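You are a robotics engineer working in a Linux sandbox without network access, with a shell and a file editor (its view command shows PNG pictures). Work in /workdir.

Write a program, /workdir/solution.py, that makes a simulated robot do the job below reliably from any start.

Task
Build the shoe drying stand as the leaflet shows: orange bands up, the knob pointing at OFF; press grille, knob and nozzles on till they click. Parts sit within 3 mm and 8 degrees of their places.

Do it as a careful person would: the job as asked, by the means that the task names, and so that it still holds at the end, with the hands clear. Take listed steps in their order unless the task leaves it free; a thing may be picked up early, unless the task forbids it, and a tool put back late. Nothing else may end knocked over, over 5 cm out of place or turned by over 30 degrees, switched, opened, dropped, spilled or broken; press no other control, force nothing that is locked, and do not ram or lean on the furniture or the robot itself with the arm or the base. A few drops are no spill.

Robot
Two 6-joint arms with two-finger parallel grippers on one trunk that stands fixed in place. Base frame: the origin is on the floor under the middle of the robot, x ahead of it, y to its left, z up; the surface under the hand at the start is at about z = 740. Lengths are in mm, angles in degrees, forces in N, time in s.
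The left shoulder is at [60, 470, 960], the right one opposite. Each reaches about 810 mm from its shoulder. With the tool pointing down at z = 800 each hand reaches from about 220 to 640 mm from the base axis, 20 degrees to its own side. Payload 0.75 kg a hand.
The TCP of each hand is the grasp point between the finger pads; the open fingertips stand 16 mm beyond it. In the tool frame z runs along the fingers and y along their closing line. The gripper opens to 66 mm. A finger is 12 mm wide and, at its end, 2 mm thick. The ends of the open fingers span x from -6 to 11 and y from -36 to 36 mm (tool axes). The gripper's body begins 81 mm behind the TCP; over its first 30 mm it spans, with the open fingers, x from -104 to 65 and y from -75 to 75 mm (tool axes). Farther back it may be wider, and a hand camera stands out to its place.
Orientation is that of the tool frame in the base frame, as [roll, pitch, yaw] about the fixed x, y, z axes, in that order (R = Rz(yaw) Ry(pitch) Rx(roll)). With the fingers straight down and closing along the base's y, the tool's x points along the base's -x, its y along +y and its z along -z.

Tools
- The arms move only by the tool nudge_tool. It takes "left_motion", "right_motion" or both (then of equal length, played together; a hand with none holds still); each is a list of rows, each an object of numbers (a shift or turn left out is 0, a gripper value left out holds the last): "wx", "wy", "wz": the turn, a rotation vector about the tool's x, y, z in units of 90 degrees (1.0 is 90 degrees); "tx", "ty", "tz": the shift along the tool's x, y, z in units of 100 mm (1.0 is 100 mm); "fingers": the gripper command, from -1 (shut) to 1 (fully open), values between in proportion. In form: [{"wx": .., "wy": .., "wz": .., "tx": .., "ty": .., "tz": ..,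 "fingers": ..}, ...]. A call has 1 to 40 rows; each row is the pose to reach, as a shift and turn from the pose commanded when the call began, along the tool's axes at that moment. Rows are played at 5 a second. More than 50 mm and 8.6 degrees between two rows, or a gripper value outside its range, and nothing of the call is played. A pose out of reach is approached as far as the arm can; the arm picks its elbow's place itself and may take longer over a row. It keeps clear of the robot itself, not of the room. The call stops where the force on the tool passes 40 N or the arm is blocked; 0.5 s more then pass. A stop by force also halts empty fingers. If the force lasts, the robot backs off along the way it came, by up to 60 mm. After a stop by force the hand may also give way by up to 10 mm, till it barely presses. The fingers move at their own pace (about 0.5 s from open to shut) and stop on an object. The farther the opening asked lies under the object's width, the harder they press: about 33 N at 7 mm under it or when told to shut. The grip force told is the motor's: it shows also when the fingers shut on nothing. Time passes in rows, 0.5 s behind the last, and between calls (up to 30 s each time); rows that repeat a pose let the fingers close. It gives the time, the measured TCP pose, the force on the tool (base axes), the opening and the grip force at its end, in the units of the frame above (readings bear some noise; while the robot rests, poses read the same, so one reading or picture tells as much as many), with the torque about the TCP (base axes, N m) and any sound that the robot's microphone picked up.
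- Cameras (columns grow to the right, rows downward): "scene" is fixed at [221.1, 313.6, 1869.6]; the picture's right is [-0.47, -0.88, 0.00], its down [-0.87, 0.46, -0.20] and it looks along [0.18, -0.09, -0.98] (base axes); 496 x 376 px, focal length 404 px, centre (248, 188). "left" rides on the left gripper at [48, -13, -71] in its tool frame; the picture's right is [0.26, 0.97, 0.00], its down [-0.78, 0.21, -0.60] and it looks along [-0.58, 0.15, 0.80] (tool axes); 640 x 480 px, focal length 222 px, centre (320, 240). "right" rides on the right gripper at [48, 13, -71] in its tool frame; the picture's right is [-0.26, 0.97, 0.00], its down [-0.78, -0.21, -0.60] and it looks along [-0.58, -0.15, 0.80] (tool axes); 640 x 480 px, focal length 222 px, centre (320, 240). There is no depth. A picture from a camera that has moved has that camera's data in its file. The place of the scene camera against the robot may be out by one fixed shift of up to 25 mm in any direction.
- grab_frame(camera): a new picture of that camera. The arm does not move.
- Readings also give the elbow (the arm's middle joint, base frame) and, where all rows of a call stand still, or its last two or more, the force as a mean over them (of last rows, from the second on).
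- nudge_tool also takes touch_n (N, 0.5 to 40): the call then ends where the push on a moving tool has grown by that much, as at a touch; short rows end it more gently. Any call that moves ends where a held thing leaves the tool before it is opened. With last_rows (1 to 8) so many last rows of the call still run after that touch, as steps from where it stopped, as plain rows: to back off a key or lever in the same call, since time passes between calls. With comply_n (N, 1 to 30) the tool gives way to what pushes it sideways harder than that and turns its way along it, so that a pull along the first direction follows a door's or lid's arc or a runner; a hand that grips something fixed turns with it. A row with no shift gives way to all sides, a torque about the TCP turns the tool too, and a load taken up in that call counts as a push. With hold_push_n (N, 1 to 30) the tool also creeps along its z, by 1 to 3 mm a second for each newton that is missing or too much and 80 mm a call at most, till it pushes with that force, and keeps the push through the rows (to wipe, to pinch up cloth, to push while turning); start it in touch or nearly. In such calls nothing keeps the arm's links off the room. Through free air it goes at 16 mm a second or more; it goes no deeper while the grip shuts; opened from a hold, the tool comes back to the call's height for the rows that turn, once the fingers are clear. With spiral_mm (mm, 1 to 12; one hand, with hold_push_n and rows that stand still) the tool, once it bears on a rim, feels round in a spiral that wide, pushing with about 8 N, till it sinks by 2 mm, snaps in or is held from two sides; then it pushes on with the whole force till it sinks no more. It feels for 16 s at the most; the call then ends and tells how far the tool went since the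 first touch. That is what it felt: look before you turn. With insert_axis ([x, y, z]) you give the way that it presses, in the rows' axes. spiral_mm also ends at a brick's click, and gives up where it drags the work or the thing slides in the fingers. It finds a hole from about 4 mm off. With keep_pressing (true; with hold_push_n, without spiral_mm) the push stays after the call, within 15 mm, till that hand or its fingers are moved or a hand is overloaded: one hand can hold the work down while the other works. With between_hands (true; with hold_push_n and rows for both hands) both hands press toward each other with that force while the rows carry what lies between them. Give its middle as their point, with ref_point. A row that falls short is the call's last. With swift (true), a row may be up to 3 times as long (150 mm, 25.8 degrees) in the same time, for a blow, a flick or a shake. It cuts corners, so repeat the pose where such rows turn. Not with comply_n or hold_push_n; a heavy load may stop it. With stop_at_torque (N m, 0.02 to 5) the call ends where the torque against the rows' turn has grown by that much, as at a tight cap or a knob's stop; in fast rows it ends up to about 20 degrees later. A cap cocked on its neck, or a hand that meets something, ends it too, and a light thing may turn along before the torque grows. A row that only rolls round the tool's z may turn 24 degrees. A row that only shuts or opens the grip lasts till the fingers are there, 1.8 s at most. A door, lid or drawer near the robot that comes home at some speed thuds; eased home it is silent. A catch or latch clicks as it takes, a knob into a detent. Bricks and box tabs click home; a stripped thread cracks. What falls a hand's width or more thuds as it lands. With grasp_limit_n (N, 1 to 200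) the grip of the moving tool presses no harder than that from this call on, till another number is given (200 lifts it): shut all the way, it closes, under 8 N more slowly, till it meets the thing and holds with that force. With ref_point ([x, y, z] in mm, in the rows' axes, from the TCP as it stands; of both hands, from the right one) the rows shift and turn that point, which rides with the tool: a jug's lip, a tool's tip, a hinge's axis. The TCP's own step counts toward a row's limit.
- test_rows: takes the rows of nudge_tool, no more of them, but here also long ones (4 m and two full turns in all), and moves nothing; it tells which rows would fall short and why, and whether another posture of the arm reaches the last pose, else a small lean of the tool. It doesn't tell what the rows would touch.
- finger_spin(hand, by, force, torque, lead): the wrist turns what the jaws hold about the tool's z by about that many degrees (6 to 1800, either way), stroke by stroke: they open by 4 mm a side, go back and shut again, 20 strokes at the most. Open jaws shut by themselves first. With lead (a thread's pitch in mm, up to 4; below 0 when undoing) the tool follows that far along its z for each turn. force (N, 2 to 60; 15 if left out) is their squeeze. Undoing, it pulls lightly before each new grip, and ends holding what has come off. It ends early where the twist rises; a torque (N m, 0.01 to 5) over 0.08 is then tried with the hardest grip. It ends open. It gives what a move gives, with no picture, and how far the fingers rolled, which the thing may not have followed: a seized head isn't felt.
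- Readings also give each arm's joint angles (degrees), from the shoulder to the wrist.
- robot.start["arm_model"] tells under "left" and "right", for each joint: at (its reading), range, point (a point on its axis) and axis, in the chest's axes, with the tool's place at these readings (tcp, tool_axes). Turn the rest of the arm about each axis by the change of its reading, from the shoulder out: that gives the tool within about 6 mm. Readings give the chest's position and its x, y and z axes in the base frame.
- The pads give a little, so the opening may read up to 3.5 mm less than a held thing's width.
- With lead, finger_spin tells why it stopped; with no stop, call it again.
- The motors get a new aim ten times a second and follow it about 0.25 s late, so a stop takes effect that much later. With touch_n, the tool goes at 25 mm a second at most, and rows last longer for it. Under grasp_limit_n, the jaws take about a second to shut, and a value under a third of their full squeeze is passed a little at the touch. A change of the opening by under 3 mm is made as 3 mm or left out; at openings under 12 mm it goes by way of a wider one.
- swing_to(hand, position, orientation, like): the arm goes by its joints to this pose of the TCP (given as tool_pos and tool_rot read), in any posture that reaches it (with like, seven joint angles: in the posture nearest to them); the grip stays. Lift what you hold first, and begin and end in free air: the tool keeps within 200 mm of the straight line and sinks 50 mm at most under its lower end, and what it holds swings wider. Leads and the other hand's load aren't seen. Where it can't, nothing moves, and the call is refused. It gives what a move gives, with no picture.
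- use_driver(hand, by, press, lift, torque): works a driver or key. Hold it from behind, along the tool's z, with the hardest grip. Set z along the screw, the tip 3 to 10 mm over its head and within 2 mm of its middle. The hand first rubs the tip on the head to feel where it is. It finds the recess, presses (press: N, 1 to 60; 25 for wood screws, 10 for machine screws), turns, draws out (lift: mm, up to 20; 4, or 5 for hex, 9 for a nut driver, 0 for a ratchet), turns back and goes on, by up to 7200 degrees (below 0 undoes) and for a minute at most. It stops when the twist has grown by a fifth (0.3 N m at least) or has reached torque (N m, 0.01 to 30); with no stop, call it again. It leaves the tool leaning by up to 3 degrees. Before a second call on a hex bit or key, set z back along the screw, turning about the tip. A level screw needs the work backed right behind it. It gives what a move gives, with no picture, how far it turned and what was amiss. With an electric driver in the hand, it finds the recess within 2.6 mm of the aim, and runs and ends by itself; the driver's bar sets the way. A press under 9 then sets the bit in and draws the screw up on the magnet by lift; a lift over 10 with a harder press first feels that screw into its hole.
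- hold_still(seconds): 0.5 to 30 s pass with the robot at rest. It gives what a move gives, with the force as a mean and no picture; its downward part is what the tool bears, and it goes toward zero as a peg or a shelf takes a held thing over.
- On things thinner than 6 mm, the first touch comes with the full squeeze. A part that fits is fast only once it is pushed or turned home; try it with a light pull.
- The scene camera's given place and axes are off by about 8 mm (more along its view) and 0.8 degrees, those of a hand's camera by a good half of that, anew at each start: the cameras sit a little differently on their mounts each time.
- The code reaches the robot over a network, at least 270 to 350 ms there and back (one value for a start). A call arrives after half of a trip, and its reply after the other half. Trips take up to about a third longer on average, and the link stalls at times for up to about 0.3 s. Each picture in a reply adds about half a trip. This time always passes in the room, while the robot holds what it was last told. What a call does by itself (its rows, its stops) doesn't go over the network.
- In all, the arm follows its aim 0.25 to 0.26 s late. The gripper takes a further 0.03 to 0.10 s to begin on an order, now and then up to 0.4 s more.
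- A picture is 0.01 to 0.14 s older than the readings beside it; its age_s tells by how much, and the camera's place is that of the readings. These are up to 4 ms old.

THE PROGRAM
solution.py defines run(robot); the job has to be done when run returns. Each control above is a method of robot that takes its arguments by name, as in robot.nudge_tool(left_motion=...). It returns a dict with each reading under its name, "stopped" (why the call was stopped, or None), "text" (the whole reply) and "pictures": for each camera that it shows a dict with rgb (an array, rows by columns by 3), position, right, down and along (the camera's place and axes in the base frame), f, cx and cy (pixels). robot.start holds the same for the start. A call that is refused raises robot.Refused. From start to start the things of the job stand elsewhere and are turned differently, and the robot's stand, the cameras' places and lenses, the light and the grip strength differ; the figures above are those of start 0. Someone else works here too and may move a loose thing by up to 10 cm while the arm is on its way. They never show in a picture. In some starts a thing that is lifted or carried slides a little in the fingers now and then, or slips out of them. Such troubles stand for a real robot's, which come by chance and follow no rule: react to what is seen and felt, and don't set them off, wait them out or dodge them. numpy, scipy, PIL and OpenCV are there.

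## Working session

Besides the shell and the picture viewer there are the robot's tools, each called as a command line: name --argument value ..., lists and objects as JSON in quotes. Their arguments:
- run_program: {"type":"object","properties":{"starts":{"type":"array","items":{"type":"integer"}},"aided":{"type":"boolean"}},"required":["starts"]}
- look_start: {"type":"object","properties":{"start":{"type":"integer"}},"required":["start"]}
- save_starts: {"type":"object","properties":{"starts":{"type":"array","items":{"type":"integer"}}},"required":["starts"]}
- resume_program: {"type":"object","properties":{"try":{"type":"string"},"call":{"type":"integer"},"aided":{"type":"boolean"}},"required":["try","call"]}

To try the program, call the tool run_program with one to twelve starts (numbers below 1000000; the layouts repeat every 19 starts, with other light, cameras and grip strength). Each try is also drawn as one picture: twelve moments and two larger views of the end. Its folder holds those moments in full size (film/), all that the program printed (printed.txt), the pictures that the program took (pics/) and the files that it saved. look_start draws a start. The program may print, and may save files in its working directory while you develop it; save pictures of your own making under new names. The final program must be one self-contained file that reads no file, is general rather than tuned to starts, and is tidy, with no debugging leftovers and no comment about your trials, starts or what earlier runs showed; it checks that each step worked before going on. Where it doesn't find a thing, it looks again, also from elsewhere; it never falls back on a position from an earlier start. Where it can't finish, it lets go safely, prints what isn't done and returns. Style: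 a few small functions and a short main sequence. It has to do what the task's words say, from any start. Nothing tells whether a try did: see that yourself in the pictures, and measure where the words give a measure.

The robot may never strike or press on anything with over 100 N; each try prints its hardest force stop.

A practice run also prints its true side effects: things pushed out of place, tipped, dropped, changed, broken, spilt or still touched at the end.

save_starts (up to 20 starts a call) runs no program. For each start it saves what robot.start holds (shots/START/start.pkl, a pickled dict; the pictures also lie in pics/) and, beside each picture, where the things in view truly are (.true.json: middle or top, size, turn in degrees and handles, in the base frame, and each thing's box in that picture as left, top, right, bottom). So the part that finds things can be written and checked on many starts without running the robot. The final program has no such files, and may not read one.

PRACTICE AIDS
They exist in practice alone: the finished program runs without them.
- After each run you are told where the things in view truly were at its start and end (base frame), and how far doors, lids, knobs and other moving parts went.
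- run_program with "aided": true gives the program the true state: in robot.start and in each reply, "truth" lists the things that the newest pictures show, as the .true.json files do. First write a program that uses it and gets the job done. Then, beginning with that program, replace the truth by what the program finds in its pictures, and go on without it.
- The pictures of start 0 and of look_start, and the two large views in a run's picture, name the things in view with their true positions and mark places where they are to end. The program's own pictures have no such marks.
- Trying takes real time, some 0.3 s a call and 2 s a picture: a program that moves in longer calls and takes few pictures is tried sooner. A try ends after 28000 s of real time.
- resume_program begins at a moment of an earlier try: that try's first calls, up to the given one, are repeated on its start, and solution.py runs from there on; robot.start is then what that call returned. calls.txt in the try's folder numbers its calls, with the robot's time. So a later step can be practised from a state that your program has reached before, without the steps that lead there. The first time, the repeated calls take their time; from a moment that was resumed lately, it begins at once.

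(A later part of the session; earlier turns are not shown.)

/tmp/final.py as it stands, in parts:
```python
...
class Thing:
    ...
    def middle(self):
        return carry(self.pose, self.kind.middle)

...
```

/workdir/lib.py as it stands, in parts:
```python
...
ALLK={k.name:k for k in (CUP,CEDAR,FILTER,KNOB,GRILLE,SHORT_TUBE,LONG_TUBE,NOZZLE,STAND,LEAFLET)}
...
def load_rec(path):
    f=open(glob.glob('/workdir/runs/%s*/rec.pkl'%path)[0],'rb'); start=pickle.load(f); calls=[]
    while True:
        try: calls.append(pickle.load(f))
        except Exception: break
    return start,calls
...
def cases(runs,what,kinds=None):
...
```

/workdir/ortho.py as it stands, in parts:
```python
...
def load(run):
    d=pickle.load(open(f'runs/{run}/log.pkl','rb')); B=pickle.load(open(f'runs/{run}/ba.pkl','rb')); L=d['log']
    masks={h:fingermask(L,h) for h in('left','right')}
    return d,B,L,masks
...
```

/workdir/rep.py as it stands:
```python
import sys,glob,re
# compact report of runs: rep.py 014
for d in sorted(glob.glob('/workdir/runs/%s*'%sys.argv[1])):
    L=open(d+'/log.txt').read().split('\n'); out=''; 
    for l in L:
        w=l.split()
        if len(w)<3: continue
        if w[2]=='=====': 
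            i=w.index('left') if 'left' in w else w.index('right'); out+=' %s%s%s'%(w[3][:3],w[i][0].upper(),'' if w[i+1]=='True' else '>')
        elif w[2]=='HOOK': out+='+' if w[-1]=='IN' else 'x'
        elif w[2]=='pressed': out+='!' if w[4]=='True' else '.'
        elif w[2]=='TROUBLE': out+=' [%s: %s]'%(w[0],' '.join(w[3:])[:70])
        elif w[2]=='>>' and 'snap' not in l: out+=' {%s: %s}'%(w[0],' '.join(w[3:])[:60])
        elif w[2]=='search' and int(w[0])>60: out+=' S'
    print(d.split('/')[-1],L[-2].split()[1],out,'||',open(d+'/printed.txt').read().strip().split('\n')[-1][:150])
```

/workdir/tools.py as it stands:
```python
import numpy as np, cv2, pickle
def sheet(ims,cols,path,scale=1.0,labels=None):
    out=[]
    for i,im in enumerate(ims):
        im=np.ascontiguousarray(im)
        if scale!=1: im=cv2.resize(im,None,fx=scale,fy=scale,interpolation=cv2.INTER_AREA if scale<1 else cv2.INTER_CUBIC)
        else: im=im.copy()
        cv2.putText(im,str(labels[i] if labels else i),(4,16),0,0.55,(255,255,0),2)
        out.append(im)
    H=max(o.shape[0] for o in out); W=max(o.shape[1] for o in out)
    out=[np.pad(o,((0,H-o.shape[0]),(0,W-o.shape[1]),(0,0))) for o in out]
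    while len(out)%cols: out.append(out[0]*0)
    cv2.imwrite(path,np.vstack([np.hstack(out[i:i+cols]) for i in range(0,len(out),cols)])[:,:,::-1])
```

run_program --starts '[117,121,122,123,124,125,126,127,128,129,130,131]'

```text
start 117: the program ran to its end; ended at 1101 s after 464 calls; force stops 0; side effects: none; picture: runs/038_start117/film.png
truly, at the start (base frame, mm): drying stand base middle [563.0, 275.0, 778.0], turned -90.0 degrees; drip cup middle [327.0, 554.0, 747.0], turned 0.0 degrees; short air tube middle [704.0, 162.0, 782.0], turned 125.0 degrees; cedar insert middle [698.0, 477.0, 755.0], turned 73.0 degrees; drip cup middle [555.0, -112.0, 747.0], turned -119.0 degrees; short air tube middle [681.0, 286.0, 782.0], turned -42.0 degrees; cedar insert middle [400.0, 521.0, 755.0], turned -106.0 degrees; drip cup middle [479.0, 540.0, 747.0], turned -140.0 degrees; long air tube middle [497.0, -6.0, 805.0], turned -10.0 degrees; cedar insert middle [392.0, -198.0, 755.0], turned -120.0 degrees; drip cup middle [376.0, -23.0, 747.0], turned 178.0 degrees; long air tube middle [566.0, 543.0, 805.0], turned 11.0 degrees; cedar insert middle [350.0, 143.0, 755.0], turned -136.0 degrees; air filter middle [444.0, 107.0, 749.0], turned -73.0 degrees; air nozzle middle [368.0, 724.0, 761.0], turned 27.0 degrees; air nozzle middle [546.0, 731.0, 761.0], turned 98.0 degrees
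truly, at the end (base frame, mm): drying stand base middle [563.0, 275.0, 778.0], turned -90.0 degrees; drip cup middle [594.0, 407.0, 793.0], turned -100.0 degrees; short air tube middle [595.0, 319.0, 832.0], turned 175.0 degrees; drip cup middle [594.0, 143.0, 793.0], turned 178.0 degrees; short air tube middle [595.0, 407.0, 832.0], turned -110.0 degrees; drip cup middle [594.0, 319.0, 793.0], turned -77.0 degrees; long air tube middle [594.0, 143.0, 855.0], turned 7.0 degrees; drip cup middle [594.0, 231.0, 793.0], turned 125.0 degrees; long air tube middle [595.0, 231.0, 855.0], turned -155.0 degrees; air nozzle middle [595.0, 319.0, 885.0], turned -159.0 degrees; air nozzle middle [595.0, 407.0, 885.0], turned 100.0 degrees; air nozzle middle [595.0, 231.0, 930.0], turned -150.0 degrees; air nozzle middle [595.0, 143.0, 930.0], turned -132.0 degrees; filter grille middle [523.0, 363.0, 798.0], turned 69.0 degrees; timer knob middle [523.0, 187.0, 796.0], turned -90.0 degrees
The stand is built.

start 121: the program ran to its end; ended at 1114 s after 471 calls; force stops 0; side effects: none; picture: runs/038_start121/film.png
truly, at the start (base frame, mm): drying stand base middle [501.0, 234.0, 778.0], turned -93.0 degrees; drip cup middle [471.0, 689.0, 747.0], turned -45.0 degrees; short air tube middle [595.0, -7.0, 782.0], turned 154.0 degrees; cedar insert middle [370.0, 637.0, 755.0], turned 67.0 degrees; drip cup middle [398.0, -61.0, 747.0], turned -149.0 degrees; short air tube middle [663.0, 477.0, 782.0], turned 40.0 degrees; cedar insert middle [323.0, 280.0, 755.0], turned -43.0 degrees; drip cup middle [590.0, 479.0, 747.0], turned -5.0 degrees; long air tube middle [572.0, -150.0, 805.0], turned -96.0 degrees; cedar insert middle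 [639.0, -69.0, 755.0], turned 149.0 degrees; drip cup middle [385.0, -201.0, 747.0], turned -113.0 degrees; long air tube middle [479.0, 484.0, 805.0], turned 170.0 degrees; cedar insert middle [572.0, -229.0, 755.0], turned 12.0 degrees; air filter middle [415.0, 457.0, 749.0], turned 77.0 degrees; air nozzle middle [625.0, 377.0, 761.0], turned -93.0 degrees; air nozzle middle [570.0, 679.0, 761.0], turned -162.0 degrees
truly, at the end (base frame, mm): drying stand base middle [501.0, 234.0, 778.0], turned -93.0 degrees; drip cup middle [539.0, 365.0, 793.0], turned -81.0 degrees; short air tube middle [535.0, 276.0, 832.0], turned -100.0 degrees; drip cup middle [531.0, 188.0, 793.0], turned 160.0 degrees; short air tube middle [540.0, 364.0, 832.0], turned 144.0 degrees; drip cup middle [534.0, 277.0, 793.0], turned -59.0 degrees; long air tube middle [526.0, 100.0, 855.0], turned -19.0 degrees; drip cup middle [526.0, 101.0, 793.0], turned -103.0 degrees; long air tube middle [531.0, 188.0, 855.0], turned 63.0 degrees; cedar insert middle [526.0, 100.0, 919.0], turned -128.0 degrees; air filter middle [466.0, 324.0, 795.0], turned 113.0 degrees; air nozzle middle [535.0, 276.0, 885.0], turned -180.0 degrees; air nozzle middle [540.0, 364.0, 885.0], turned 89.0 degrees; air nozzle middle [531.0, 188.0, 930.0], turned -155.0 degrees; air nozzle middle [526.0, 101.0, 931.0], turned -111.0 degrees; filter grille middle [465.0, 324.0, 798.0], turned 20.0 degrees
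The stand is built.

start 122: the program ran to its end; ended at 1313 s after 525 calls; force stops 0; side effects: none; picture: runs/038_start122/film.png
truly, at the start (base frame, mm): drying stand base middle [577.0, 181.0, 778.0], turned -80.0 degrees; drip cup middle [363.0, 587.0, 747.0], turned 119.0 degrees; short air tube middle [298.0, 32.0, 782.0], turned 105.0 degrees; cedar insert middle [490.0, 489.0, 755.0], turned 75.0 degrees; drip cup middle [604.0, -83.0, 747.0], turned -62.0 degrees; short air tube middle [540.0, 464.0, 782.0], turned -10.0 degrees; cedar insert middle [363.0, 54.0, 755.0], turned -125.0 degrees; drip cup middle [327.0, 477.0, 747.0], turned 49.0 degrees; long air tube middle [418.0, -254.0, 805.0], turned -65.0 degrees; cedar insert middle [427.0, 76.0, 755.0], turned 130.0 degrees; drip cup middle [487.0, -166.0, 747.0], turned 169.0 degrees; long air tube middle [410.0, 282.0, 805.0], turned -5.0 degrees; cedar insert middle [309.0, 93.0, 755.0], turned 142.0 degrees; air filter middle [439.0, -89.0, 749.0], turned -97.0 degrees; air nozzle middle [569.0, 533.0, 761.0], turned 25.0 degrees; air nozzle middle [396.0, 385.0, 761.0], turned -17.0 degrees
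truly, at the end (base frame, mm): drying stand base middle [575.0, 181.0, 778.0], turned -80.0 degrees; drip cup middle [584.0, 316.0, 793.0], turned -149.0 degrees; short air tube middle [599.0, 229.0, 832.0], turned -80.0 degrees; drip cup middle [614.0, 142.0, 793.0], turned 20.0 degrees; short air tube middle [585.0, 317.0, 832.0], turned -91.0 degrees; drip cup middle [599.0, 230.0, 793.0], turned 119.0 degrees; long air tube middle [628.0, 56.0, 855.0], turned -3.0 degrees; drip cup middle [628.0, 56.0, 793.0], turned -175.0 degrees; long air tube middle [614.0, 143.0, 855.0], turned 44.0 degrees; air nozzle middle [584.0, 316.0, 886.0], turned 90.0 degrees; air nozzle middle [600.0, 230.0, 886.0], turned -149.0 degrees; air nozzle middle [614.0, 143.0, 930.0], turned 105.0 degrees; air nozzle middle [629.0, 55.0, 931.0], turned 157.0 degrees; filter grille middle [521.0, 261.0, 798.0], turned 49.0 degrees; timer knob middle [550.0, 87.0, 796.0], turned -80.0 degrees; folded teal t-shirt middle [470.0, 900.0, 771.0], turned -89.0 degrees
The stand is built.

start 123: the program ran to its end; ended at 1201 s after 495 calls; force stops 0; side effects: none; picture: runs/038_start123/film.png
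truly, at the start (base frame, mm): drying stand base middle [513.0, 225.0, 778.0], turned -90.0 degrees; drip cup middle [500.0, 709.0, 747.0], turned -68.0 degrees; short air tube middle [369.0, 69.0, 782.0], turned -6.0 degrees; cedar insert middle [359.0, 549.0, 755.0], turned 108.0 degrees; drip cup middle [438.0, -112.0, 747.0], turned -145.0 degrees; short air tube middle [554.0, 462.0, 782.0], turned 93.0 degrees; cedar insert middle [286.0, 355.0, 755.0], turned 143.0 degrees; drip cup middle [391.0, 460.0, 747.0], turned -128.0 degrees; long air tube middle [440.0, -221.0, 805.0], turned -41.0 degrees; cedar insert middle [380.0, 271.0, 755.0], turned -74.0 degrees; drip cup middle [620.0, -81.0, 747.0], turned 6.0 degrees; long air tube middle [670.0, 592.0, 805.0], turned -74.0 degrees; cedar insert middle [605.0, -208.0, 755.0], turned -54.0 degrees; air filter middle [303.0, 267.0, 749.0], turned -93.0 degrees; air nozzle middle [424.0, 575.0, 761.0], turned -108.0 degrees; air nozzle middle [642.0, 247.0, 761.0], turned -71.0 degrees
truly, at the end (base frame, mm): drying stand base middle [513.0, 225.0, 778.0], turned -90.0 degrees; drip cup middle [545.0, 357.0, 793.0], turned -172.0 degrees; short air tube middle [545.0, 268.0, 832.0], turned -23.0 degrees; drip cup middle [544.0, 92.0, 793.0], turned 5.0 degrees; short air tube middle [546.0, 357.0, 832.0], turned 8.0 degrees; drip cup middle [544.0, 269.0, 793.0], turned -136.0 degrees; long air tube middle [545.0, 93.0, 855.0], turned -63.0 degrees; drip cup middle [545.0, 181.0, 793.0], turned 127.0 degrees; long air tube middle [545.0, 181.0, 855.0], turned -154.0 degrees; air filter middle [474.0, 313.0, 795.0], turned -77.0 degrees; air nozzle middle [545.0, 269.0, 886.0], turned -161.0 degrees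; air nozzle middle [546.0, 356.0, 886.0], turned 94.0 degrees; air nozzle middle [545.0, 181.0, 930.0], turned 90.0 degrees; air nozzle middle [545.0, 93.0, 930.0], turned -171.0 degrees; filter grille middle [473.0, 313.0, 798.0], turned -101.0 degrees; timer knob middle [473.0, 137.0, 796.0], turned -90.0 degrees
The stand is built.

start 124: the program ran to its end; ended at 1141 s after 473 calls; force stops 0; side effects: none; picture: runs/038_start124/film.png
truly, at the start (base frame, mm): drying stand base middle [552.0, 261.0, 778.0], turned 85.0 degrees; drip cup middle [360.0, 671.0, 747.0], turned 147.0 degrees; short air tube middle [668.0, -33.0, 782.0], turned -154.0 degrees; cedar insert middle [691.0, 463.0, 755.0], turned -17.0 degrees; drip cup middle [401.0, 97.0, 747.0], turned 79.0 degrees; short air tube middle [683.0, 183.0, 782.0], turned 66.0 degrees; cedar insert middle [606.0, 492.0, 755.0], turned -20.0 degrees; drip cup middle [484.0, 606.0, 747.0], turned 70.0 degrees; long air tube middle [413.0, -101.0, 805.0], turned -53.0 degrees; cedar insert middle [671.0, 120.0, 755.0], turned 7.0 degrees; drip cup middle [415.0, -15.0, 747.0], turned 121.0 degrees; long air tube middle [597.0, 658.0, 805.0], turned 10.0 degrees; cedar insert middle [312.0, -140.0, 755.0], turned 81.0 degrees; air filter middle [343.0, 232.0, 749.0], turned 89.0 degrees; air nozzle middle [692.0, 280.0, 761.0], turned -129.0 degrees; air nozzle middle [574.0, 559.0, 761.0], turned 119.0 degrees
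truly, at the end (base frame, mm): drying stand base middle [551.0, 262.0, 778.0], turned 85.0 degrees; drip cup middle [530.0, 397.0, 793.0], turned 161.0 degrees; short air tube middle [507.0, 133.0, 832.0], turned 50.0 degrees; drip cup middle [515.0, 221.0, 793.0], turned -17.0 degrees; short air tube middle [515.0, 221.0, 832.0], turned -35.0 degrees; drip cup middle [522.0, 309.0, 793.0], turned 155.0 degrees; long air tube middle [522.0, 309.0, 855.0], turned -122.0 degrees; drip cup middle [507.0, 134.0, 793.0], turned 137.0 degrees; long air tube middle [531.0, 397.0, 855.0], turned 98.0 degrees; air filter middle [583.0, 170.0, 795.0], turned 2.0 degrees; air nozzle middle [522.0, 309.0, 930.0], turned -150.0 degrees; air nozzle middle [530.0, 396.0, 931.0], turned 83.0 degrees; air nozzle middle [507.0, 133.0, 886.0], turned -147.0 degrees; air nozzle middle [515.0, 221.0, 885.0], turned -176.0 degrees; filter grille middle [582.0, 171.0, 798.0], turned -10.0 degrees; timer knob middle [598.0, 346.0, 796.0], turned 86.0 degrees
The stand is built.

start 125: the program ran to its end; ended at 1183 s after 477 calls; force stops 0; side effects: none; picture: runs/038_start125/film.png
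truly, at the start (base frame, mm): drying stand base middle [511.0, 277.0, 778.0], turned -104.0 degrees; drip cup middle [294.0, 735.0, 747.0], turned 114.0 degrees; short air tube middle [446.0, -209.0, 782.0], turned -21.0 degrees; cedar insert middle [558.0, 687.0, 755.0], turned 24.0 degrees; drip cup middle [349.0, -33.0, 747.0], turned -17.0 degrees; short air tube middle [648.0, 636.0, 782.0], turned 78.0 degrees; cedar insert middle [394.0, 692.0, 755.0], turned -60.0 degrees; drip cup middle [433.0, 540.0, 747.0], turned -160.0 degrees; long air tube middle [273.0, 245.0, 805.0], turned 150.0 degrees; cedar insert middle [346.0, 263.0, 755.0], turned 23.0 degrees; drip cup middle [325.0, -171.0, 747.0], turned -161.0 degrees; long air tube middle [328.0, 599.0, 805.0], turned 63.0 degrees; cedar insert middle [333.0, 44.0, 755.0], turned -172.0 degrees; air filter middle [571.0, -49.0, 749.0], turned -57.0 degrees; air nozzle middle [582.0, 537.0, 761.0], turned -134.0 degrees; air nozzle middle [348.0, 472.0, 761.0], turned -170.0 degrees
truly, at the end (base frame, mm): drying stand base middle [511.0, 277.0, 778.0], turned -104.0 degrees; drip cup middle [573.0, 398.0, 793.0], turned 176.0 degrees; short air tube middle [552.0, 312.0, 832.0], turned -136.0 degrees; drip cup middle [531.0, 227.0, 793.0], turned 59.0 degrees; short air tube middle [573.0, 398.0, 832.0], turned 131.0 degrees; drip cup middle [552.0, 312.0, 793.0], turned -111.0 degrees; long air tube middle [510.0, 141.0, 855.0], turned 64.0 degrees; drip cup middle [511.0, 141.0, 793.0], turned -42.0 degrees; long air tube middle [531.0, 227.0, 855.0], turned 7.0 degrees; air filter middle [493.0, 371.0, 795.0], turned -63.0 degrees; air nozzle middle [573.0, 398.0, 885.0], turned 86.0 degrees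; air nozzle middle [552.0, 312.0, 885.0], turned 169.0 degrees; air nozzle middle [531.0, 227.0, 930.0], turned 96.0 degrees; air nozzle middle [511.0, 142.0, 931.0], turned -130.0 degrees; filter grille middle [492.0, 372.0, 798.0], turned 91.0 degrees; timer knob middle [451.0, 201.0, 796.0], turned -104.0 degrees
The stand is built.

start 126: the program ran to its end; ended at 1632 s after 624 calls; force stops 0; side effects: none; picture: runs/038_start126/film.png
truly, at the start (base frame, mm): drying stand base middle [550.0, 125.0, 778.0], turned -84.0 degrees; drip cup middle [417.0, 361.0, 747.0], turned 145.0 degrees; short air tube middle [503.0, -308.0, 782.0], turned 29.0 degrees; cedar insert middle [409.0, 103.0, 755.0], turned 118.0 degrees; drip cup middle [421.0, -177.0, 747.0], turned -55.0 degrees; short air tube middle [572.0, 421.0, 782.0], turned -36.0 degrees; cedar insert middle [430.0, 245.0, 755.0], turned 87.0 degrees; drip cup middle [571.0, 495.0, 747.0], turned 19.0 degrees; long air tube middle [569.0, -152.0, 805.0], turned 178.0 degrees; cedar insert middle [615.0, -215.0, 755.0], turned 136.0 degrees; drip cup middle [414.0, -363.0, 747.0], turned -65.0 degrees; long air tube middle [568.0, 343.0, 805.0], turned -15.0 degrees; cedar insert middle [410.0, -16.0, 755.0], turned -93.0 degrees; air filter middle [585.0, -97.0, 749.0], turned -74.0 degrees; air nozzle middle [447.0, 480.0, 761.0], turned 28.0 degrees; air nozzle middle [745.0, 448.0, 761.0], turned -4.0 degrees
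truly, at the end (base frame, mm): drying stand base middle [523.0, 129.0, 778.0], turned -76.0 degrees; drip cup middle [543.0, 179.0, 793.0], turned 173.0 degrees; short air tube middle [543.0, 180.0, 832.0], turned -147.0 degrees; drip cup middle [565.0, 94.0, 793.0], turned -10.0 degrees; short air tube middle [521.0, 265.0, 832.0], turned 49.0 degrees; drip cup middle [521.0, 265.0, 793.0], turned 141.0 degrees; long air tube middle [586.0, 9.0, 855.0], turned -97.0 degrees; cedar insert middle [585.0, 9.0, 919.0], turned -135.0 degrees; drip cup middle [586.0, 9.0, 793.0], turned -132.0 degrees; long air tube middle [564.0, 95.0, 855.0], turned 10.0 degrees; air filter middle [463.0, 205.0, 795.0], turned 37.0 degrees; air nozzle middle [521.0, 266.0, 885.0], turned -166.0 degrees; air nozzle middle [543.0, 180.0, 885.0], turned -178.0 degrees; air nozzle middle [565.0, 95.0, 931.0], turned -157.0 degrees; air nozzle middle [587.0, 9.0, 930.0], turned 145.0 degrees; filter grille middle [463.0, 205.0, 798.0], turned 50.0 degrees
Trying again: the nozzle was missed by the fingers.
The stand is built.

start 127: the program ran to its end; ended at 1493 s after 582 calls; force stops 0; side effects: none; picture: runs/038_start127/film.png
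truly, at the start (base frame, mm): drying stand base middle [560.0, 129.0, 778.0], turned -71.0 degrees; drip cup middle [331.0, 541.0, 747.0], turned -104.0 degrees; short air tube middle [577.0, -349.0, 782.0], turned -116.0 degrees; cedar insert middle [723.0, 437.0, 755.0], turned 102.0 degrees; drip cup middle [592.0, -166.0, 747.0], turned 48.0 degrees; short air tube middle [377.0, 377.0, 782.0], turned 58.0 degrees; cedar insert middle [439.0, 548.0, 755.0], turned -160.0 degrees; drip cup middle [515.0, 602.0, 747.0], turned 94.0 degrees; long air tube middle [331.0, 135.0, 805.0], turned -25.0 degrees; cedar insert middle [387.0, -143.0, 755.0], turned -64.0 degrees; drip cup middle [401.0, -215.0, 747.0], turned -5.0 degrees; long air tube middle [538.0, 459.0, 805.0], turned -124.0 degrees; cedar insert middle [318.0, -249.0, 755.0], turned 118.0 degrees; air filter middle [307.0, -23.0, 749.0], turned 40.0 degrees; air nozzle middle [572.0, 379.0, 761.0], turned 113.0 degrees; air nozzle middle [484.0, 387.0, 761.0], turned 177.0 degrees
truly, at the end (base frame, mm): drying stand base middle [558.0, 130.0, 778.0], turned -72.0 degrees; drip cup middle [546.0, 265.0, 793.0], turned -116.0 degrees; short air tube middle [574.0, 181.0, 832.0], turned -140.0 degrees; drip cup middle [629.0, 15.0, 793.0], turned 7.0 degrees; short air tube middle [546.0, 265.0, 832.0], turned -102.0 degrees; drip cup middle [574.0, 181.0, 793.0], turned 163.0 degrees; long air tube middle [630.0, 15.0, 855.0], turned -82.0 degrees; drip cup middle [602.0, 98.0, 793.0], turned 27.0 degrees; long air tube middle [602.0, 98.0, 855.0], turned -107.0 degrees; air nozzle middle [574.0, 182.0, 886.0], turned -160.0 degrees; air nozzle middle [546.0, 265.0, 886.0], turned -62.0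 degrees; air nozzle middle [631.0, 15.0, 931.0], turned -160.0 degrees; air nozzle middle [602.0, 98.0, 930.0], turned -178.0 degrees; filter grille middle [492.0, 201.0, 798.0], turned -137.0 degrees; timer knob middle [548.0, 34.0, 796.0], turned -71.0 degrees
Trying again: the nozzle is not where it was.
Trying again: the nozzle is held badly.
The stand is built.

start 128: the program ran to its end; ended at 1180 s after 470 calls; force stops 0; side effects: none; picture: runs/038_start128/film.png
truly, at the start (base frame, mm): drying stand base middle [560.0, 132.0, 778.0], turned 65.0 degrees; drip cup middle [468.0, 402.0, 747.0], turned 176.0 degrees; short air tube middle [303.0, 22.0, 782.0], turned -75.0 degrees; cedar insert middle [433.0, 569.0, 755.0], turned 108.0 degrees; drip cup middle [550.0, -111.0, 747.0], turned -7.0 degrees; short air tube middle [450.0, 512.0, 782.0], turned 178.0 degrees; cedar insert middle [575.0, 414.0, 755.0], turned -138.0 degrees; drip cup middle [318.0, 443.0, 747.0], turned 140.0 degrees; long air tube middle [343.0, -58.0, 805.0], turned -62.0 degrees; cedar insert middle [318.0, 115.0, 755.0], turned -64.0 degrees; drip cup middle [393.0, -184.0, 747.0], turned 48.0 degrees; long air tube middle [375.0, 521.0, 805.0], turned -5.0 degrees; cedar insert middle [335.0, 240.0, 755.0], turned 174.0 degrees; air filter middle [272.0, 233.0, 749.0], turned 176.0 degrees; air nozzle middle [623.0, 488.0, 761.0], turned -81.0 degrees; air nozzle middle [519.0, 490.0, 761.0], turned -152.0 degrees
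truly, at the end (base frame, mm): drying stand base middle [560.0, 132.0, 778.0], turned 65.0 degrees; drip cup middle [585.0, 266.0, 793.0], turned -148.0 degrees; short air tube middle [475.0, 26.0, 832.0], turned 2.0 degrees; drip cup middle [512.0, 107.0, 793.0], turned 124.0 degrees; short air tube middle [511.0, 106.0, 832.0], turned 33.0 degrees; drip cup middle [549.0, 186.0, 793.0], turned 34.0 degrees; long air tube middle [549.0, 186.0, 855.0], turned -86.0 degrees; drip cup middle [475.0, 26.0, 793.0], turned -117.0 degrees; long air tube middle [586.0, 266.0, 855.0], turned 11.0 degrees; air nozzle middle [586.0, 265.0, 931.0], turned 87.0 degrees; air nozzle middle [549.0, 186.0, 930.0], turned -137.0 degrees; air nozzle middle [512.0, 106.0, 885.0], turned 159.0 degrees; air nozzle middle [475.0, 26.0, 885.0], turned -166.0 degrees; filter grille middle [559.0, 36.0, 798.0], turned -154.0 degrees; timer knob middle [633.0, 195.0, 796.0], turned 66.0 degrees; folded teal t-shirt middle [470.0, 950.0, 771.0], turned -89.0 degrees
The stand is built.

start 129: the program ran to its end; ended at 1368 s after 554 calls; force stops 0; side effects: none; picture: runs/038_start129/film.png
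truly, at the start (base frame, mm): drying stand base middle [529.0, 210.0, 778.0], turned -94.0 degrees; drip cup middle [439.0, 693.0, 747.0], turned -113.0 degrees; short air tube middle [602.0, -144.0, 782.0], turned -128.0 degrees; cedar insert middle [517.0, 533.0, 755.0], turned -84.0 degrees; drip cup middle [515.0, -206.0, 747.0], turned 46.0 degrees; short air tube middle [314.0, 371.0, 782.0], turned 150.0 degrees; cedar insert middle [442.0, 545.0, 755.0], turned 61.0 degrees; drip cup middle [373.0, 509.0, 747.0], turned 156.0 degrees; long air tube middle [490.0, -63.0, 805.0], turned 150.0 degrees; cedar insert middle [354.0, -241.0, 755.0], turned 7.0 degrees; drip cup middle [410.0, -15.0, 747.0], turned 15.0 degrees; long air tube middle [403.0, 376.0, 805.0], turned -163.0 degrees; cedar insert middle [317.0, 46.0, 755.0], turned -64.0 degrees; air filter middle [489.0, 471.0, 749.0], turned 156.0 degrees; air nozzle middle [746.0, 608.0, 761.0], turned -19.0 degrees; air nozzle middle [339.0, 676.0, 761.0], turned -62.0 degrees
truly, at the end (base frame, mm): drying stand base middle [529.0, 210.0, 778.0], turned -94.0 degrees; drip cup middle [569.0, 340.0, 793.0], turned -115.0 degrees; short air tube middle [564.0, 252.0, 832.0], turned -109.0 degrees; drip cup middle [551.0, 77.0, 793.0], turned 152.0 degrees; short air tube middle [570.0, 340.0, 832.0], turned -76.0 degrees; drip cup middle [563.0, 252.0, 793.0], turned 163.0 degrees; long air tube middle [551.0, 76.0, 855.0], turned -173.0 degrees; cedar insert middle [550.0, 76.0, 919.0], turned 167.0 degrees; drip cup middle [558.0, 164.0, 793.0], turned 49.0 degrees; long air tube middle [558.0, 164.0, 855.0], turned 111.0 degrees; air nozzle middle [564.0, 252.0, 885.0], turned -179.0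 degrees; air nozzle middle [569.0, 340.0, 886.0], turned 85.0 degrees; air nozzle middle [552.0, 76.0, 930.0], turned -155.0 degrees; air nozzle middle [558.0, 165.0, 931.0], turned -148.0 degrees; filter grille middle [495.0, 301.0, 798.0], turned -171.0 degrees; timer knob middle [483.0, 125.0, 796.0], turned -93.0 degrees
Trying again: the drip cup is not where it was.
The stand is built.

start 130: the program ran to its end; ended at 1125 s after 460 calls; force stops 0; side effects: none; picture: runs/038_start130/film.png
truly, at the start (base frame, mm): drying stand base middle [520.0, 114.0, 778.0], turned -92.0 degrees; drip cup middle [671.0, 372.0, 747.0], turned 154.0 degrees; short air tube middle [403.0, -138.0, 782.0], turned -37.0 degrees; cedar insert middle [382.0, 535.0, 755.0], turned -167.0 degrees; drip cup middle [377.0, -261.0, 747.0], turned -86.0 degrees; short air tube middle [628.0, 451.0, 782.0], turned 65.0 degrees; cedar insert middle [522.0, 331.0, 755.0], turned -14.0 degrees; drip cup middle [378.0, 303.0, 747.0], turned 26.0 degrees; long air tube middle [486.0, -149.0, 805.0], turned -120.0 degrees; cedar insert middle [333.0, 75.0, 755.0], turned 24.0 degrees; drip cup middle [401.0, -342.0, 747.0], turned 9.0 degrees; long air tube middle [459.0, 499.0, 805.0], turned 174.0 degrees; cedar insert middle [548.0, -120.0, 755.0], turned 158.0 degrees; air filter middle [386.0, 18.0, 749.0], turned -17.0 degrees; air nozzle middle [526.0, 501.0, 761.0], turned 126.0 degrees; air nozzle middle [686.0, 191.0, 761.0], turned -170.0 degrees
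truly, at the end (base frame, mm): drying stand base middle [520.0, 114.0, 778.0], turned -92.0 degrees; drip cup middle [556.0, 245.0, 793.0], turned 170.0 degrees; short air tube middle [553.0, 157.0, 832.0], turned 58.0 degrees; drip cup middle [549.0, 69.0, 793.0], turned 59.0 degrees; short air tube middle [556.0, 245.0, 832.0], turned 62.0 degrees; drip cup middle [553.0, 158.0, 793.0], turned 101.0 degrees; long air tube middle [547.0, -19.0, 855.0], turned -35.0 degrees; cedar insert middle [549.0, 69.0, 919.0], turned 53.0 degrees; drip cup middle [546.0, -19.0, 793.0], turned -177.0 degrees; long air tube middle [549.0, 69.0, 855.0], turned 174.0 degrees; air filter middle [483.0, 203.0, 795.0], turned 133.0 degrees; air nozzle middle [556.0, 245.0, 885.0], turned -129.0 degrees; air nozzle middle [553.0, 157.0, 885.0], turned -166.0 degrees; air nozzle middle [547.0, -19.0, 930.0], turned -96.0 degrees; air nozzle middle [550.0, 69.0, 931.0], turned -161.0 degrees; filter grille middle [483.0, 204.0, 798.0], turned -165.0 degrees
The stand is built.

start 131: the program ran to its end; ended at 1215 s after 485 calls; force stops 0; side effects: none; picture: runs/038_start131/film.png
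truly, at the start (base frame, mm): drying stand base middle [513.0, 175.0, 778.0], turned -90.0 degrees; drip cup middle [287.0, 560.0, 747.0], turned 154.0 degrees; short air tube middle [651.0, 75.0, 782.0], turned -30.0 degrees; cedar insert middle [490.0, 459.0, 755.0], turned 112.0 degrees; drip cup middle [300.0, -88.0, 747.0], turned 45.0 degrees; short air tube middle [654.0, 531.0, 782.0], turned -141.0 degrees; cedar insert middle [298.0, 342.0, 755.0], turned -133.0 degrees; drip cup middle [409.0, 450.0, 747.0], turned 175.0 degrees; long air tube middle [603.0, -228.0, 805.0], turned -166.0 degrees; cedar insert middle [353.0, 219.0, 755.0], turned -51.0 degrees; drip cup middle [338.0, -196.0, 747.0], turned 127.0 degrees; long air tube middle [386.0, 347.0, 805.0], turned 89.0 degrees; cedar insert middle [390.0, 3.0, 755.0], turned -3.0 degrees; air filter middle [374.0, 157.0, 749.0], turned -78.0 degrees; air nozzle middle [387.0, 582.0, 761.0], turned 38.0 degrees; air nozzle middle [547.0, 544.0, 761.0], turned 159.0 degrees
truly, at the end (base frame, mm): drying stand base middle [513.0, 175.0, 778.0], turned -90.0 degrees; drip cup middle [545.0, 307.0, 793.0], turned 171.0 degrees; short air tube middle [544.0, 219.0, 832.0], turned 28.0 degrees; drip cup middle [544.0, 131.0, 793.0], turned 76.0 degrees; short air tube middle [544.0, 307.0, 832.0], turned 141.0 degrees; drip cup middle [545.0, 219.0, 793.0], turned 34.0 degrees; long air tube middle [545.0, 43.0, 855.0], turned 162.0 degrees; drip cup middle [545.0, 42.0, 793.0], turned -141.0 degrees; long air tube middle [545.0, 131.0, 855.0], turned 16.0 degrees; cedar insert middle [545.0, 43.0, 919.0], turned -24.0 degrees; air filter middle [474.0, 262.0, 795.0], turned 164.0 degrees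; air nozzle middle [545.0, 307.0, 885.0], turned -162.0 degrees; air nozzle middle [545.0, 219.0, 885.0], turned -160.0 degrees; air nozzle middle [545.0, 44.0, 931.0], turned -111.0 degrees; air nozzle middle [545.0, 131.0, 930.0], turned -170.0 degrees; filter grille middle [473.0, 263.0, 798.0], turned -43.0 degrees
Trying again: the cedar insert is not where it was.
The stand is built.
```

```bash
cd /workdir; for f in runs/038_*/log.txt; do echo -n "$f: "; awk '/===== knob/{k=1} /===== drip/{k=0} k&&/knob off by/{s=s" off:"$NF} k&&/on seat/{s=s" seat:"$NF} END{print s}' $f; done; python rep.py 038 2>&1 | cut -c1-220 | head -40; for k in 126 127; do echo == $k; grep -n -B9 -A4 TROUBLE runs/038_start$k/log.txt | cut -c1-170 | head -50; done
```

```text
runs/038_start117/log.txt:  off:0.32 seat:-0.31
runs/038_start121/log.txt:  off:0.45 seat:-1.22
runs/038_start122/log.txt:  off:-0.94 seat:-0.28 seat:-1.21
runs/038_start123/log.txt:  off:0.62 seat:0.86
runs/038_start124/log.txt:  off:0.77 seat:-1.87
runs/038_start125/log.txt:  off:0.05 seat:0.77
runs/038_start126/log.txt:  off:-0.30 seat:-0.66
runs/038_start127/log.txt:  off:4.43 off:-0.68 seat:0.29
runs/038_start128/log.txt:  off:-1.20 seat:0.35
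runs/038_start129/log.txt:  off:-0.24 seat:-1.31
runs/038_start130/log.txt:  off:-3.14 off:0.45 seat:-2.27
runs/038_start131/log.txt:  off:0.50 seat:3.87
038_start117 t1093  filL+. griL+.! knoL+.! driL+. driL+. driL+. driR> driL+. shoL+. shoL+. lonL+. lonL+. cedLx+. cedL+. cedL+. cedR> cedL+. nozL+.! nozL+.! nozL+! nozL> nozL+.! || The stand is built.
038_start121 t1106  filL+. griLx+! knoL+! driL+. driL+. driL+. driR> driL+. shoL+. shoL+. lonL+. lonRx+. cedL+. cedL+. cedR> cedL+. cedR> cedL+. nozL+! nozL> nozL+! nozL+! nozR+.! || The stand is built.
038_start122 t1303  filR> filL+. griL+.! knoLxx+......! driL+. driL+. driR> driL+. driR> driL+. shoL+. shoL+. lonL+. lonR> lonL+. cedL+. cedL+. cedL+. cedL+. nozL+.! nozL+.! nozR> nozL+.! nozR> nozL+.! || The stand is bu
038_start123 t1193  nozL> filL+. griL+.! knoR> knoL+! driL+. driL+. driR> driL+. driR> driL+. shoL+. shoL+. lonL+. lonR> lonL+. cedL+. cedL+. cedL+. cedR> cedL+. nozL+! nozL+! nozL+.! nozL+! || The stand is built.
038_start124 t1135  cedL> filL+. griL+.! knoL+! driL+. driL+. driL+. driL+. shoR> shoL+. shoL+. lonL+. lonL+. cedL+. cedL+. cedL+. cedL+. nozR+.! nozR> nozL+.! nozL> nozL+.! nozL+! || The stand is built.
038_start125 t1173  filR> filL+. griL+.! knoL+! driL+. driL+. driL+. driR> driL+. shoL+. shoR> shoL+. lonL+. lonL+. cedL+. cedL+. cedL+. cedL+. nozL+! nozL> nozL+! nozL+! nozR> nozL+.! || The stand is built.
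038_start126 t1623  cedL> lonR> filR> filL+. griL+! knoL> knoL+! driL+. driL+. driR> driL+. driR+. shoL+. shoR> shoL+. lonL+. lonR+. cedL+. cedL+. cedL+. cedR+. nozL+! nozL> nozL+.! nozR+.! nozR> [535: the nozzle was mis
038_start127 t1483  filLx+. griL+.! knoL> knoLxx+! driL+. driL+. driR> driL+. driR> driL+... shoL+. shoR> shoL+. lonL+. lonL+. cedL+. cedL+. cedL+. cedR> cedL+. nozL [425: the nozzle is not where it was] S nozL+! nozL+.!
038_start128 t1173  filL+. griL+...! knoL> knoLxx+.! driR+. driR> driL+. driL+. driL+. shoL+. shoL+. lonL+. lonL+. cedL+. cedL+. cedL+. cedL+. nozR+.! nozR> nozL+.! nozL+! nozL+! || The stand is built.
038_start129 t1360  filL+. griL+.! knoL+! driL+. driL+. driL+. driR> [165: the drip cup is not where it was] S driR> driL+.. shoL+. shoR> shoL+. lonL+. lonL+. cedL+. cedL+. cedL+. cedR> cedL+. nozL+.! nozL> nozLx+! nozR>
038_start130 t1118  nozL> filL+. griLx+.! knoL+.! driL+. driL+. driR> driL+. driR+. shoL+. shoL+. lonL+. lonR+. cedL+. cedL+. cedL+. cedR+. nozL+.! nozL+.! nozR+.! nozR> nozR+.! || The stand is built.
038_start131 t1207  filL+. griL+.! knoL+.! driL+. driL+. driL+. driR+. shoL+. shoL+. lonL+. lonR+. cedL [257: the cedar insert is not where it was] S cedL+. cedL+. cedL+. cedL+. nozL+! nozL+! nozR> nozL+.! nozR+.! || The
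== 126
288-518 t1344 pressed 16 False 5.25
289-519 t1347    >> heard: snap
290-520 t1348 pressed 22 True -0.54
291-522 t1352 after -0.46
292-525 t1356 on seat [0.59 0.55 0.54 0.26 0.1  0.05] [ 1.38 -0.31  2.21] 1.45
293-525 t1356 ===== nozzle right False 14.21 30.00 0.00
294-528 t1370 refit [ 1.3   0.52 -0.01] 0.80
295-530 t1372 refit [-0.02  0.34  0.01] 0.77
296-535 t1381 closed [ 2.78  0.78 11.46] 33.00
297:535 t1381 TROUBLE the nozzle was missed by the fingers 
298-585 t1514 base again 0.46 0.46 [-0.08  0.37]
299-585 t1514 stand [ 0.2  -0.56  0.19] 0.67
300-585 t1514 on seat [ 0.1   0.04  0.01  0.03  0.01 -0.  ] [2.18 0.36 3.13] -0.03
301-585 t1514 search nozzle [0.58 0.39 0.37 0.31 0.31 0.3  0.3 ] 0
== 127
238-412 t1026 tilt 0 0.95 7.82
239-414 t1033 in hand [-0.05  0.35  0.08] [ 0.06 -0.05  1.31] 0.71
240-414 t1033 stand [-0.17  0.28 -0.63] 0.73
241-417 t1042 HOOK cedar insert 0 [-4.3  2.3  6.9] [ 3.2  0.  -3.3] [ 0.9 -1.  -7.5] IN
242-418 t1043 down 2.35
243-420 t1047 pressed 5 False 1.99
244-423 t1050 on seat [0.71 0.39 0.32 0.27 0.27] [1.44 0.23 0.24] -0.03
245-423 t1050 ===== nozzle left True 1.65 9.00 81.00
246-425 t1057 refit [2.57 0.02 1.63] -0.02
247:425 t1057 TROUBLE the nozzle is not where it was 
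248-474 t1186 base again 0.02 0.43 [-356.09  782.94]
249-474 t1186 stand [ 0.15 -0.42 -0.21] 0.63
250-474 t1186 on seat [ 0.11  0.1   0.07 -0.01 -0.07 -0.09] [1.46 1.52 1.44] 2.21
251-474 t1186 search nozzle [0.69 0.39 0.38 0.33 0.33 0.28 0.27] 0
--
283-518 t1315 on seat [0.53 0.55 0.45 0.23 0.23 0.1 ] [0.4  2.8  1.94] 0.68
284-518 t1315 ===== nozzle left True 1.68 9.00 81.00
285-520 t1322 refit [-0.3   0.06  0.5 ] 0.78
286-522 t1324 refit [ 0.17 -0.1  -0.3 ] 0.81
287-524 t1329 closed [ 1.32 -0.57  0.23] 38.10
288-524 t1329 best turn 0 1.62
289-524 t1329 tilt -180 0.55 5.91
290-526 t1337 in hand [ 0.06 57.3  -0.29] [-7.09  0.21 17.09] 0.38
291-526 t1337 best turn -180 inf
292:526 t1337 TROUBLE the nozzle is held badly 
293-527 t1342 best turn 0 0.62
294-529 t1350 in hand [0.82 0.82 0.61] [-0.52  0.45  0.15] 0.80
295-533 t1358 rests [ 4.79  0.2  -0.  ] 0.45
296-537 t1364 ===== nozzle left True 2.07 9.00 81.00
```

```bash
cd /workdir && sed -n 293,340p runs/038_start126/log.txt | cut -c1-170; cat > t97.py <<'E'
from lib import *
from PIL import Image
start,calls=load_rec('038_start126')
for n in range(526,537):
    nm,kw,r=calls[n-1]
    if nm=='nudge_tool': print(n,r['t'],r['right_tool_pos'],r['right_wrist_force'],r['right_finger_gap'],np.round(r['right_joint angles']))
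ims=[calls[n-1][2]['pictures']['right']['rgb'] for n in (528,530)]
Image.fromarray(np.hstack([np.array(i,np.uint8) for i in ims])).save('/tmp/k.png')
C=[];f=open('runs/038_start126/cases.pkl','rb')
while True:
    try: C.append(pickle.load(f))
    except Exception: break
c=[c for c in C if c['what']=='seat' and c['n']==525][0]
print([(n,Thing(ALLK[n],P).middle.round(),P[:3,2].round(2)) for n,P in c['things'] if n in('nozzle','leaflet','base')])
E
python t97.py; ls runs/038_start126/film | head -20
```

```text
525 t1356 ===== nozzle right False 14.21 30.00 0.00
528 t1370 refit [ 1.3   0.52 -0.01] 0.80
530 t1372 refit [-0.02  0.34  0.01] 0.77
535 t1381 closed [ 2.78  0.78 11.46] 33.00
535 t1381 TROUBLE the nozzle was missed by the fingers 
585 t1514 base again 0.46 0.46 [-0.08  0.37]
585 t1514 stand [ 0.2  -0.56  0.19] 0.67
585 t1514 on seat [ 0.1   0.04  0.01  0.03  0.01 -0.  ] [2.18 0.36 3.13] -0.03
585 t1514 search nozzle [0.58 0.39 0.37 0.31 0.31 0.3  0.3 ] 0
585 t1514 ===== nozzle right False 20.14 40.00 0.00
587 t1540 refit [-1.86 -0.08 -1.55] 0.55
589 t1543 refit [-2.03  0.43  0.08] 0.53
591 t1548 closed [ 0.34 -1.37  0.6 ] 39.80
591 t1548 best turn 0 0.00
593 t1555 in hand [ -0.7  -14.11   0.26] [ 3.82 -0.09  1.28] 0.76
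593 t1555 best turn 0 0.05
595 t1557 in hand [-0.12 -2.97 -0.69] [ 0.65  0.17 -0.29] 0.83
599 t1564 rests [ 0.37  7.94 -0.  ] 0.61
599 t1564 ===== nozzle right True 1.10 27.00 63.00
601 t1568 refit [-0.48  1.   -2.03] 0.64
603 t1571 refit [-0.51  0.06 -0.04] 0.61
605 t1575 closed [1.14 0.96 0.04] 37.20
605 t1575 best turn 0 0.96
605 t1575 tilt 0 0.81 5.84
608 t1586 in hand [  0.28 -10.33  -1.44] [ 0.44  0.03 -2.22] 0.61
608 t1586 best turn 0 1.44
608 t1586 tilt -180 0.33 6.50
610 t1593 in hand [ 0.6  -0.09 -0.03] [-0.1  -0.41  0.05] 0.68
610 t1593 stand [-0.31  0.72  0.09] 0.54
613 t1605 HOOK nozzle 0 [5.4 0.4 5.4] [-6.  -0.8 -2.4] [ 0.   0.2 -3.8] IN
614 t1607 down 12.69
616 t1611 pressed 16 False 5.43
617 t1614    >> heard: snap
618 t1615 pressed 22 True -0.98
620 t1619 after -0.87
623 t1623 on seat [0.63 0.61 0.58 0.28 0.07 0.05] [ 0.7  -0.61  1.29] 1.08
526 1366.7 [631.5, -139.9, 1014.5] [17.3, 10.9, 3.1] 57.2 [31. 46.  0. 34. -4. 67. 73.]
527 1369.8 [640.4, -146.1, 834.7] [2.0, 0.7, 3.3] 57.2 [29. 52.  0. 56. -1. 40. 90.]
529 1372.5 [661.1, -134.8, 796.3] [-15.2, -7.7, 2.6] 57.2 [29. 63.  0. 43.  1. 43. 88.]
531 1375.2 [674.3, -130.2, 778.2] [-17.6, -10.3, 3.4] 57.2 [29. 70.  0. 32.  0. 46. 88.]
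532 1376.5 [675.1, -127.1, 786.8] [-18.9, -10.7, 6.2] 57.2 [29. 69.  0. 31.  0. 47. 88.]
533 1377.8 [674.4, -126.5, 782.7] [-2.1, -0.7, 4.9] 57.2 [29. 70.  0. 32.  1. 46. 88.]
534 1379.1 [675.8, -128.3, 785.9] [-21.6, -11.4, 5.6] 57.2 [29. 69.  0. 31.  0. 47. 88.]
535 1380.9 [676.5, -128.9, 787.1] [-20.2, -11.9, 4.5] 33.0 [29. 69.  0. 31.  0. 47. 88.]
536 1382.1 [676.6, -128.9, 787.3] [-19.9, -10.9, 5.1] 33.0 [29. 69.  0. 31.  0. 47. 88.]
[('base', array([523., 126., 778.]), array([ 0., -0.,  1.])), ('leaflet', array([788., 136., 869.]), array([0., 0., 1.])), ('nozzle', array([ 675., -130.,  761.]), array([ 0.45, -0.89, -0.  ])), ('nozzle', array([523., 262., 886.]), array([ 0., -0.,  1.])), ('nozzle', array([544., 177., 886.]), array([ 0., -0.,  1.]))]
00_0s.png
01_50s.png
02_92s.png
03_172s.png
04_255s.png
05_356s.png
06_570s.png
07_798s.png
08_1042s.png
09_1219s.png
10_1426s.png
11_1632s.png
```

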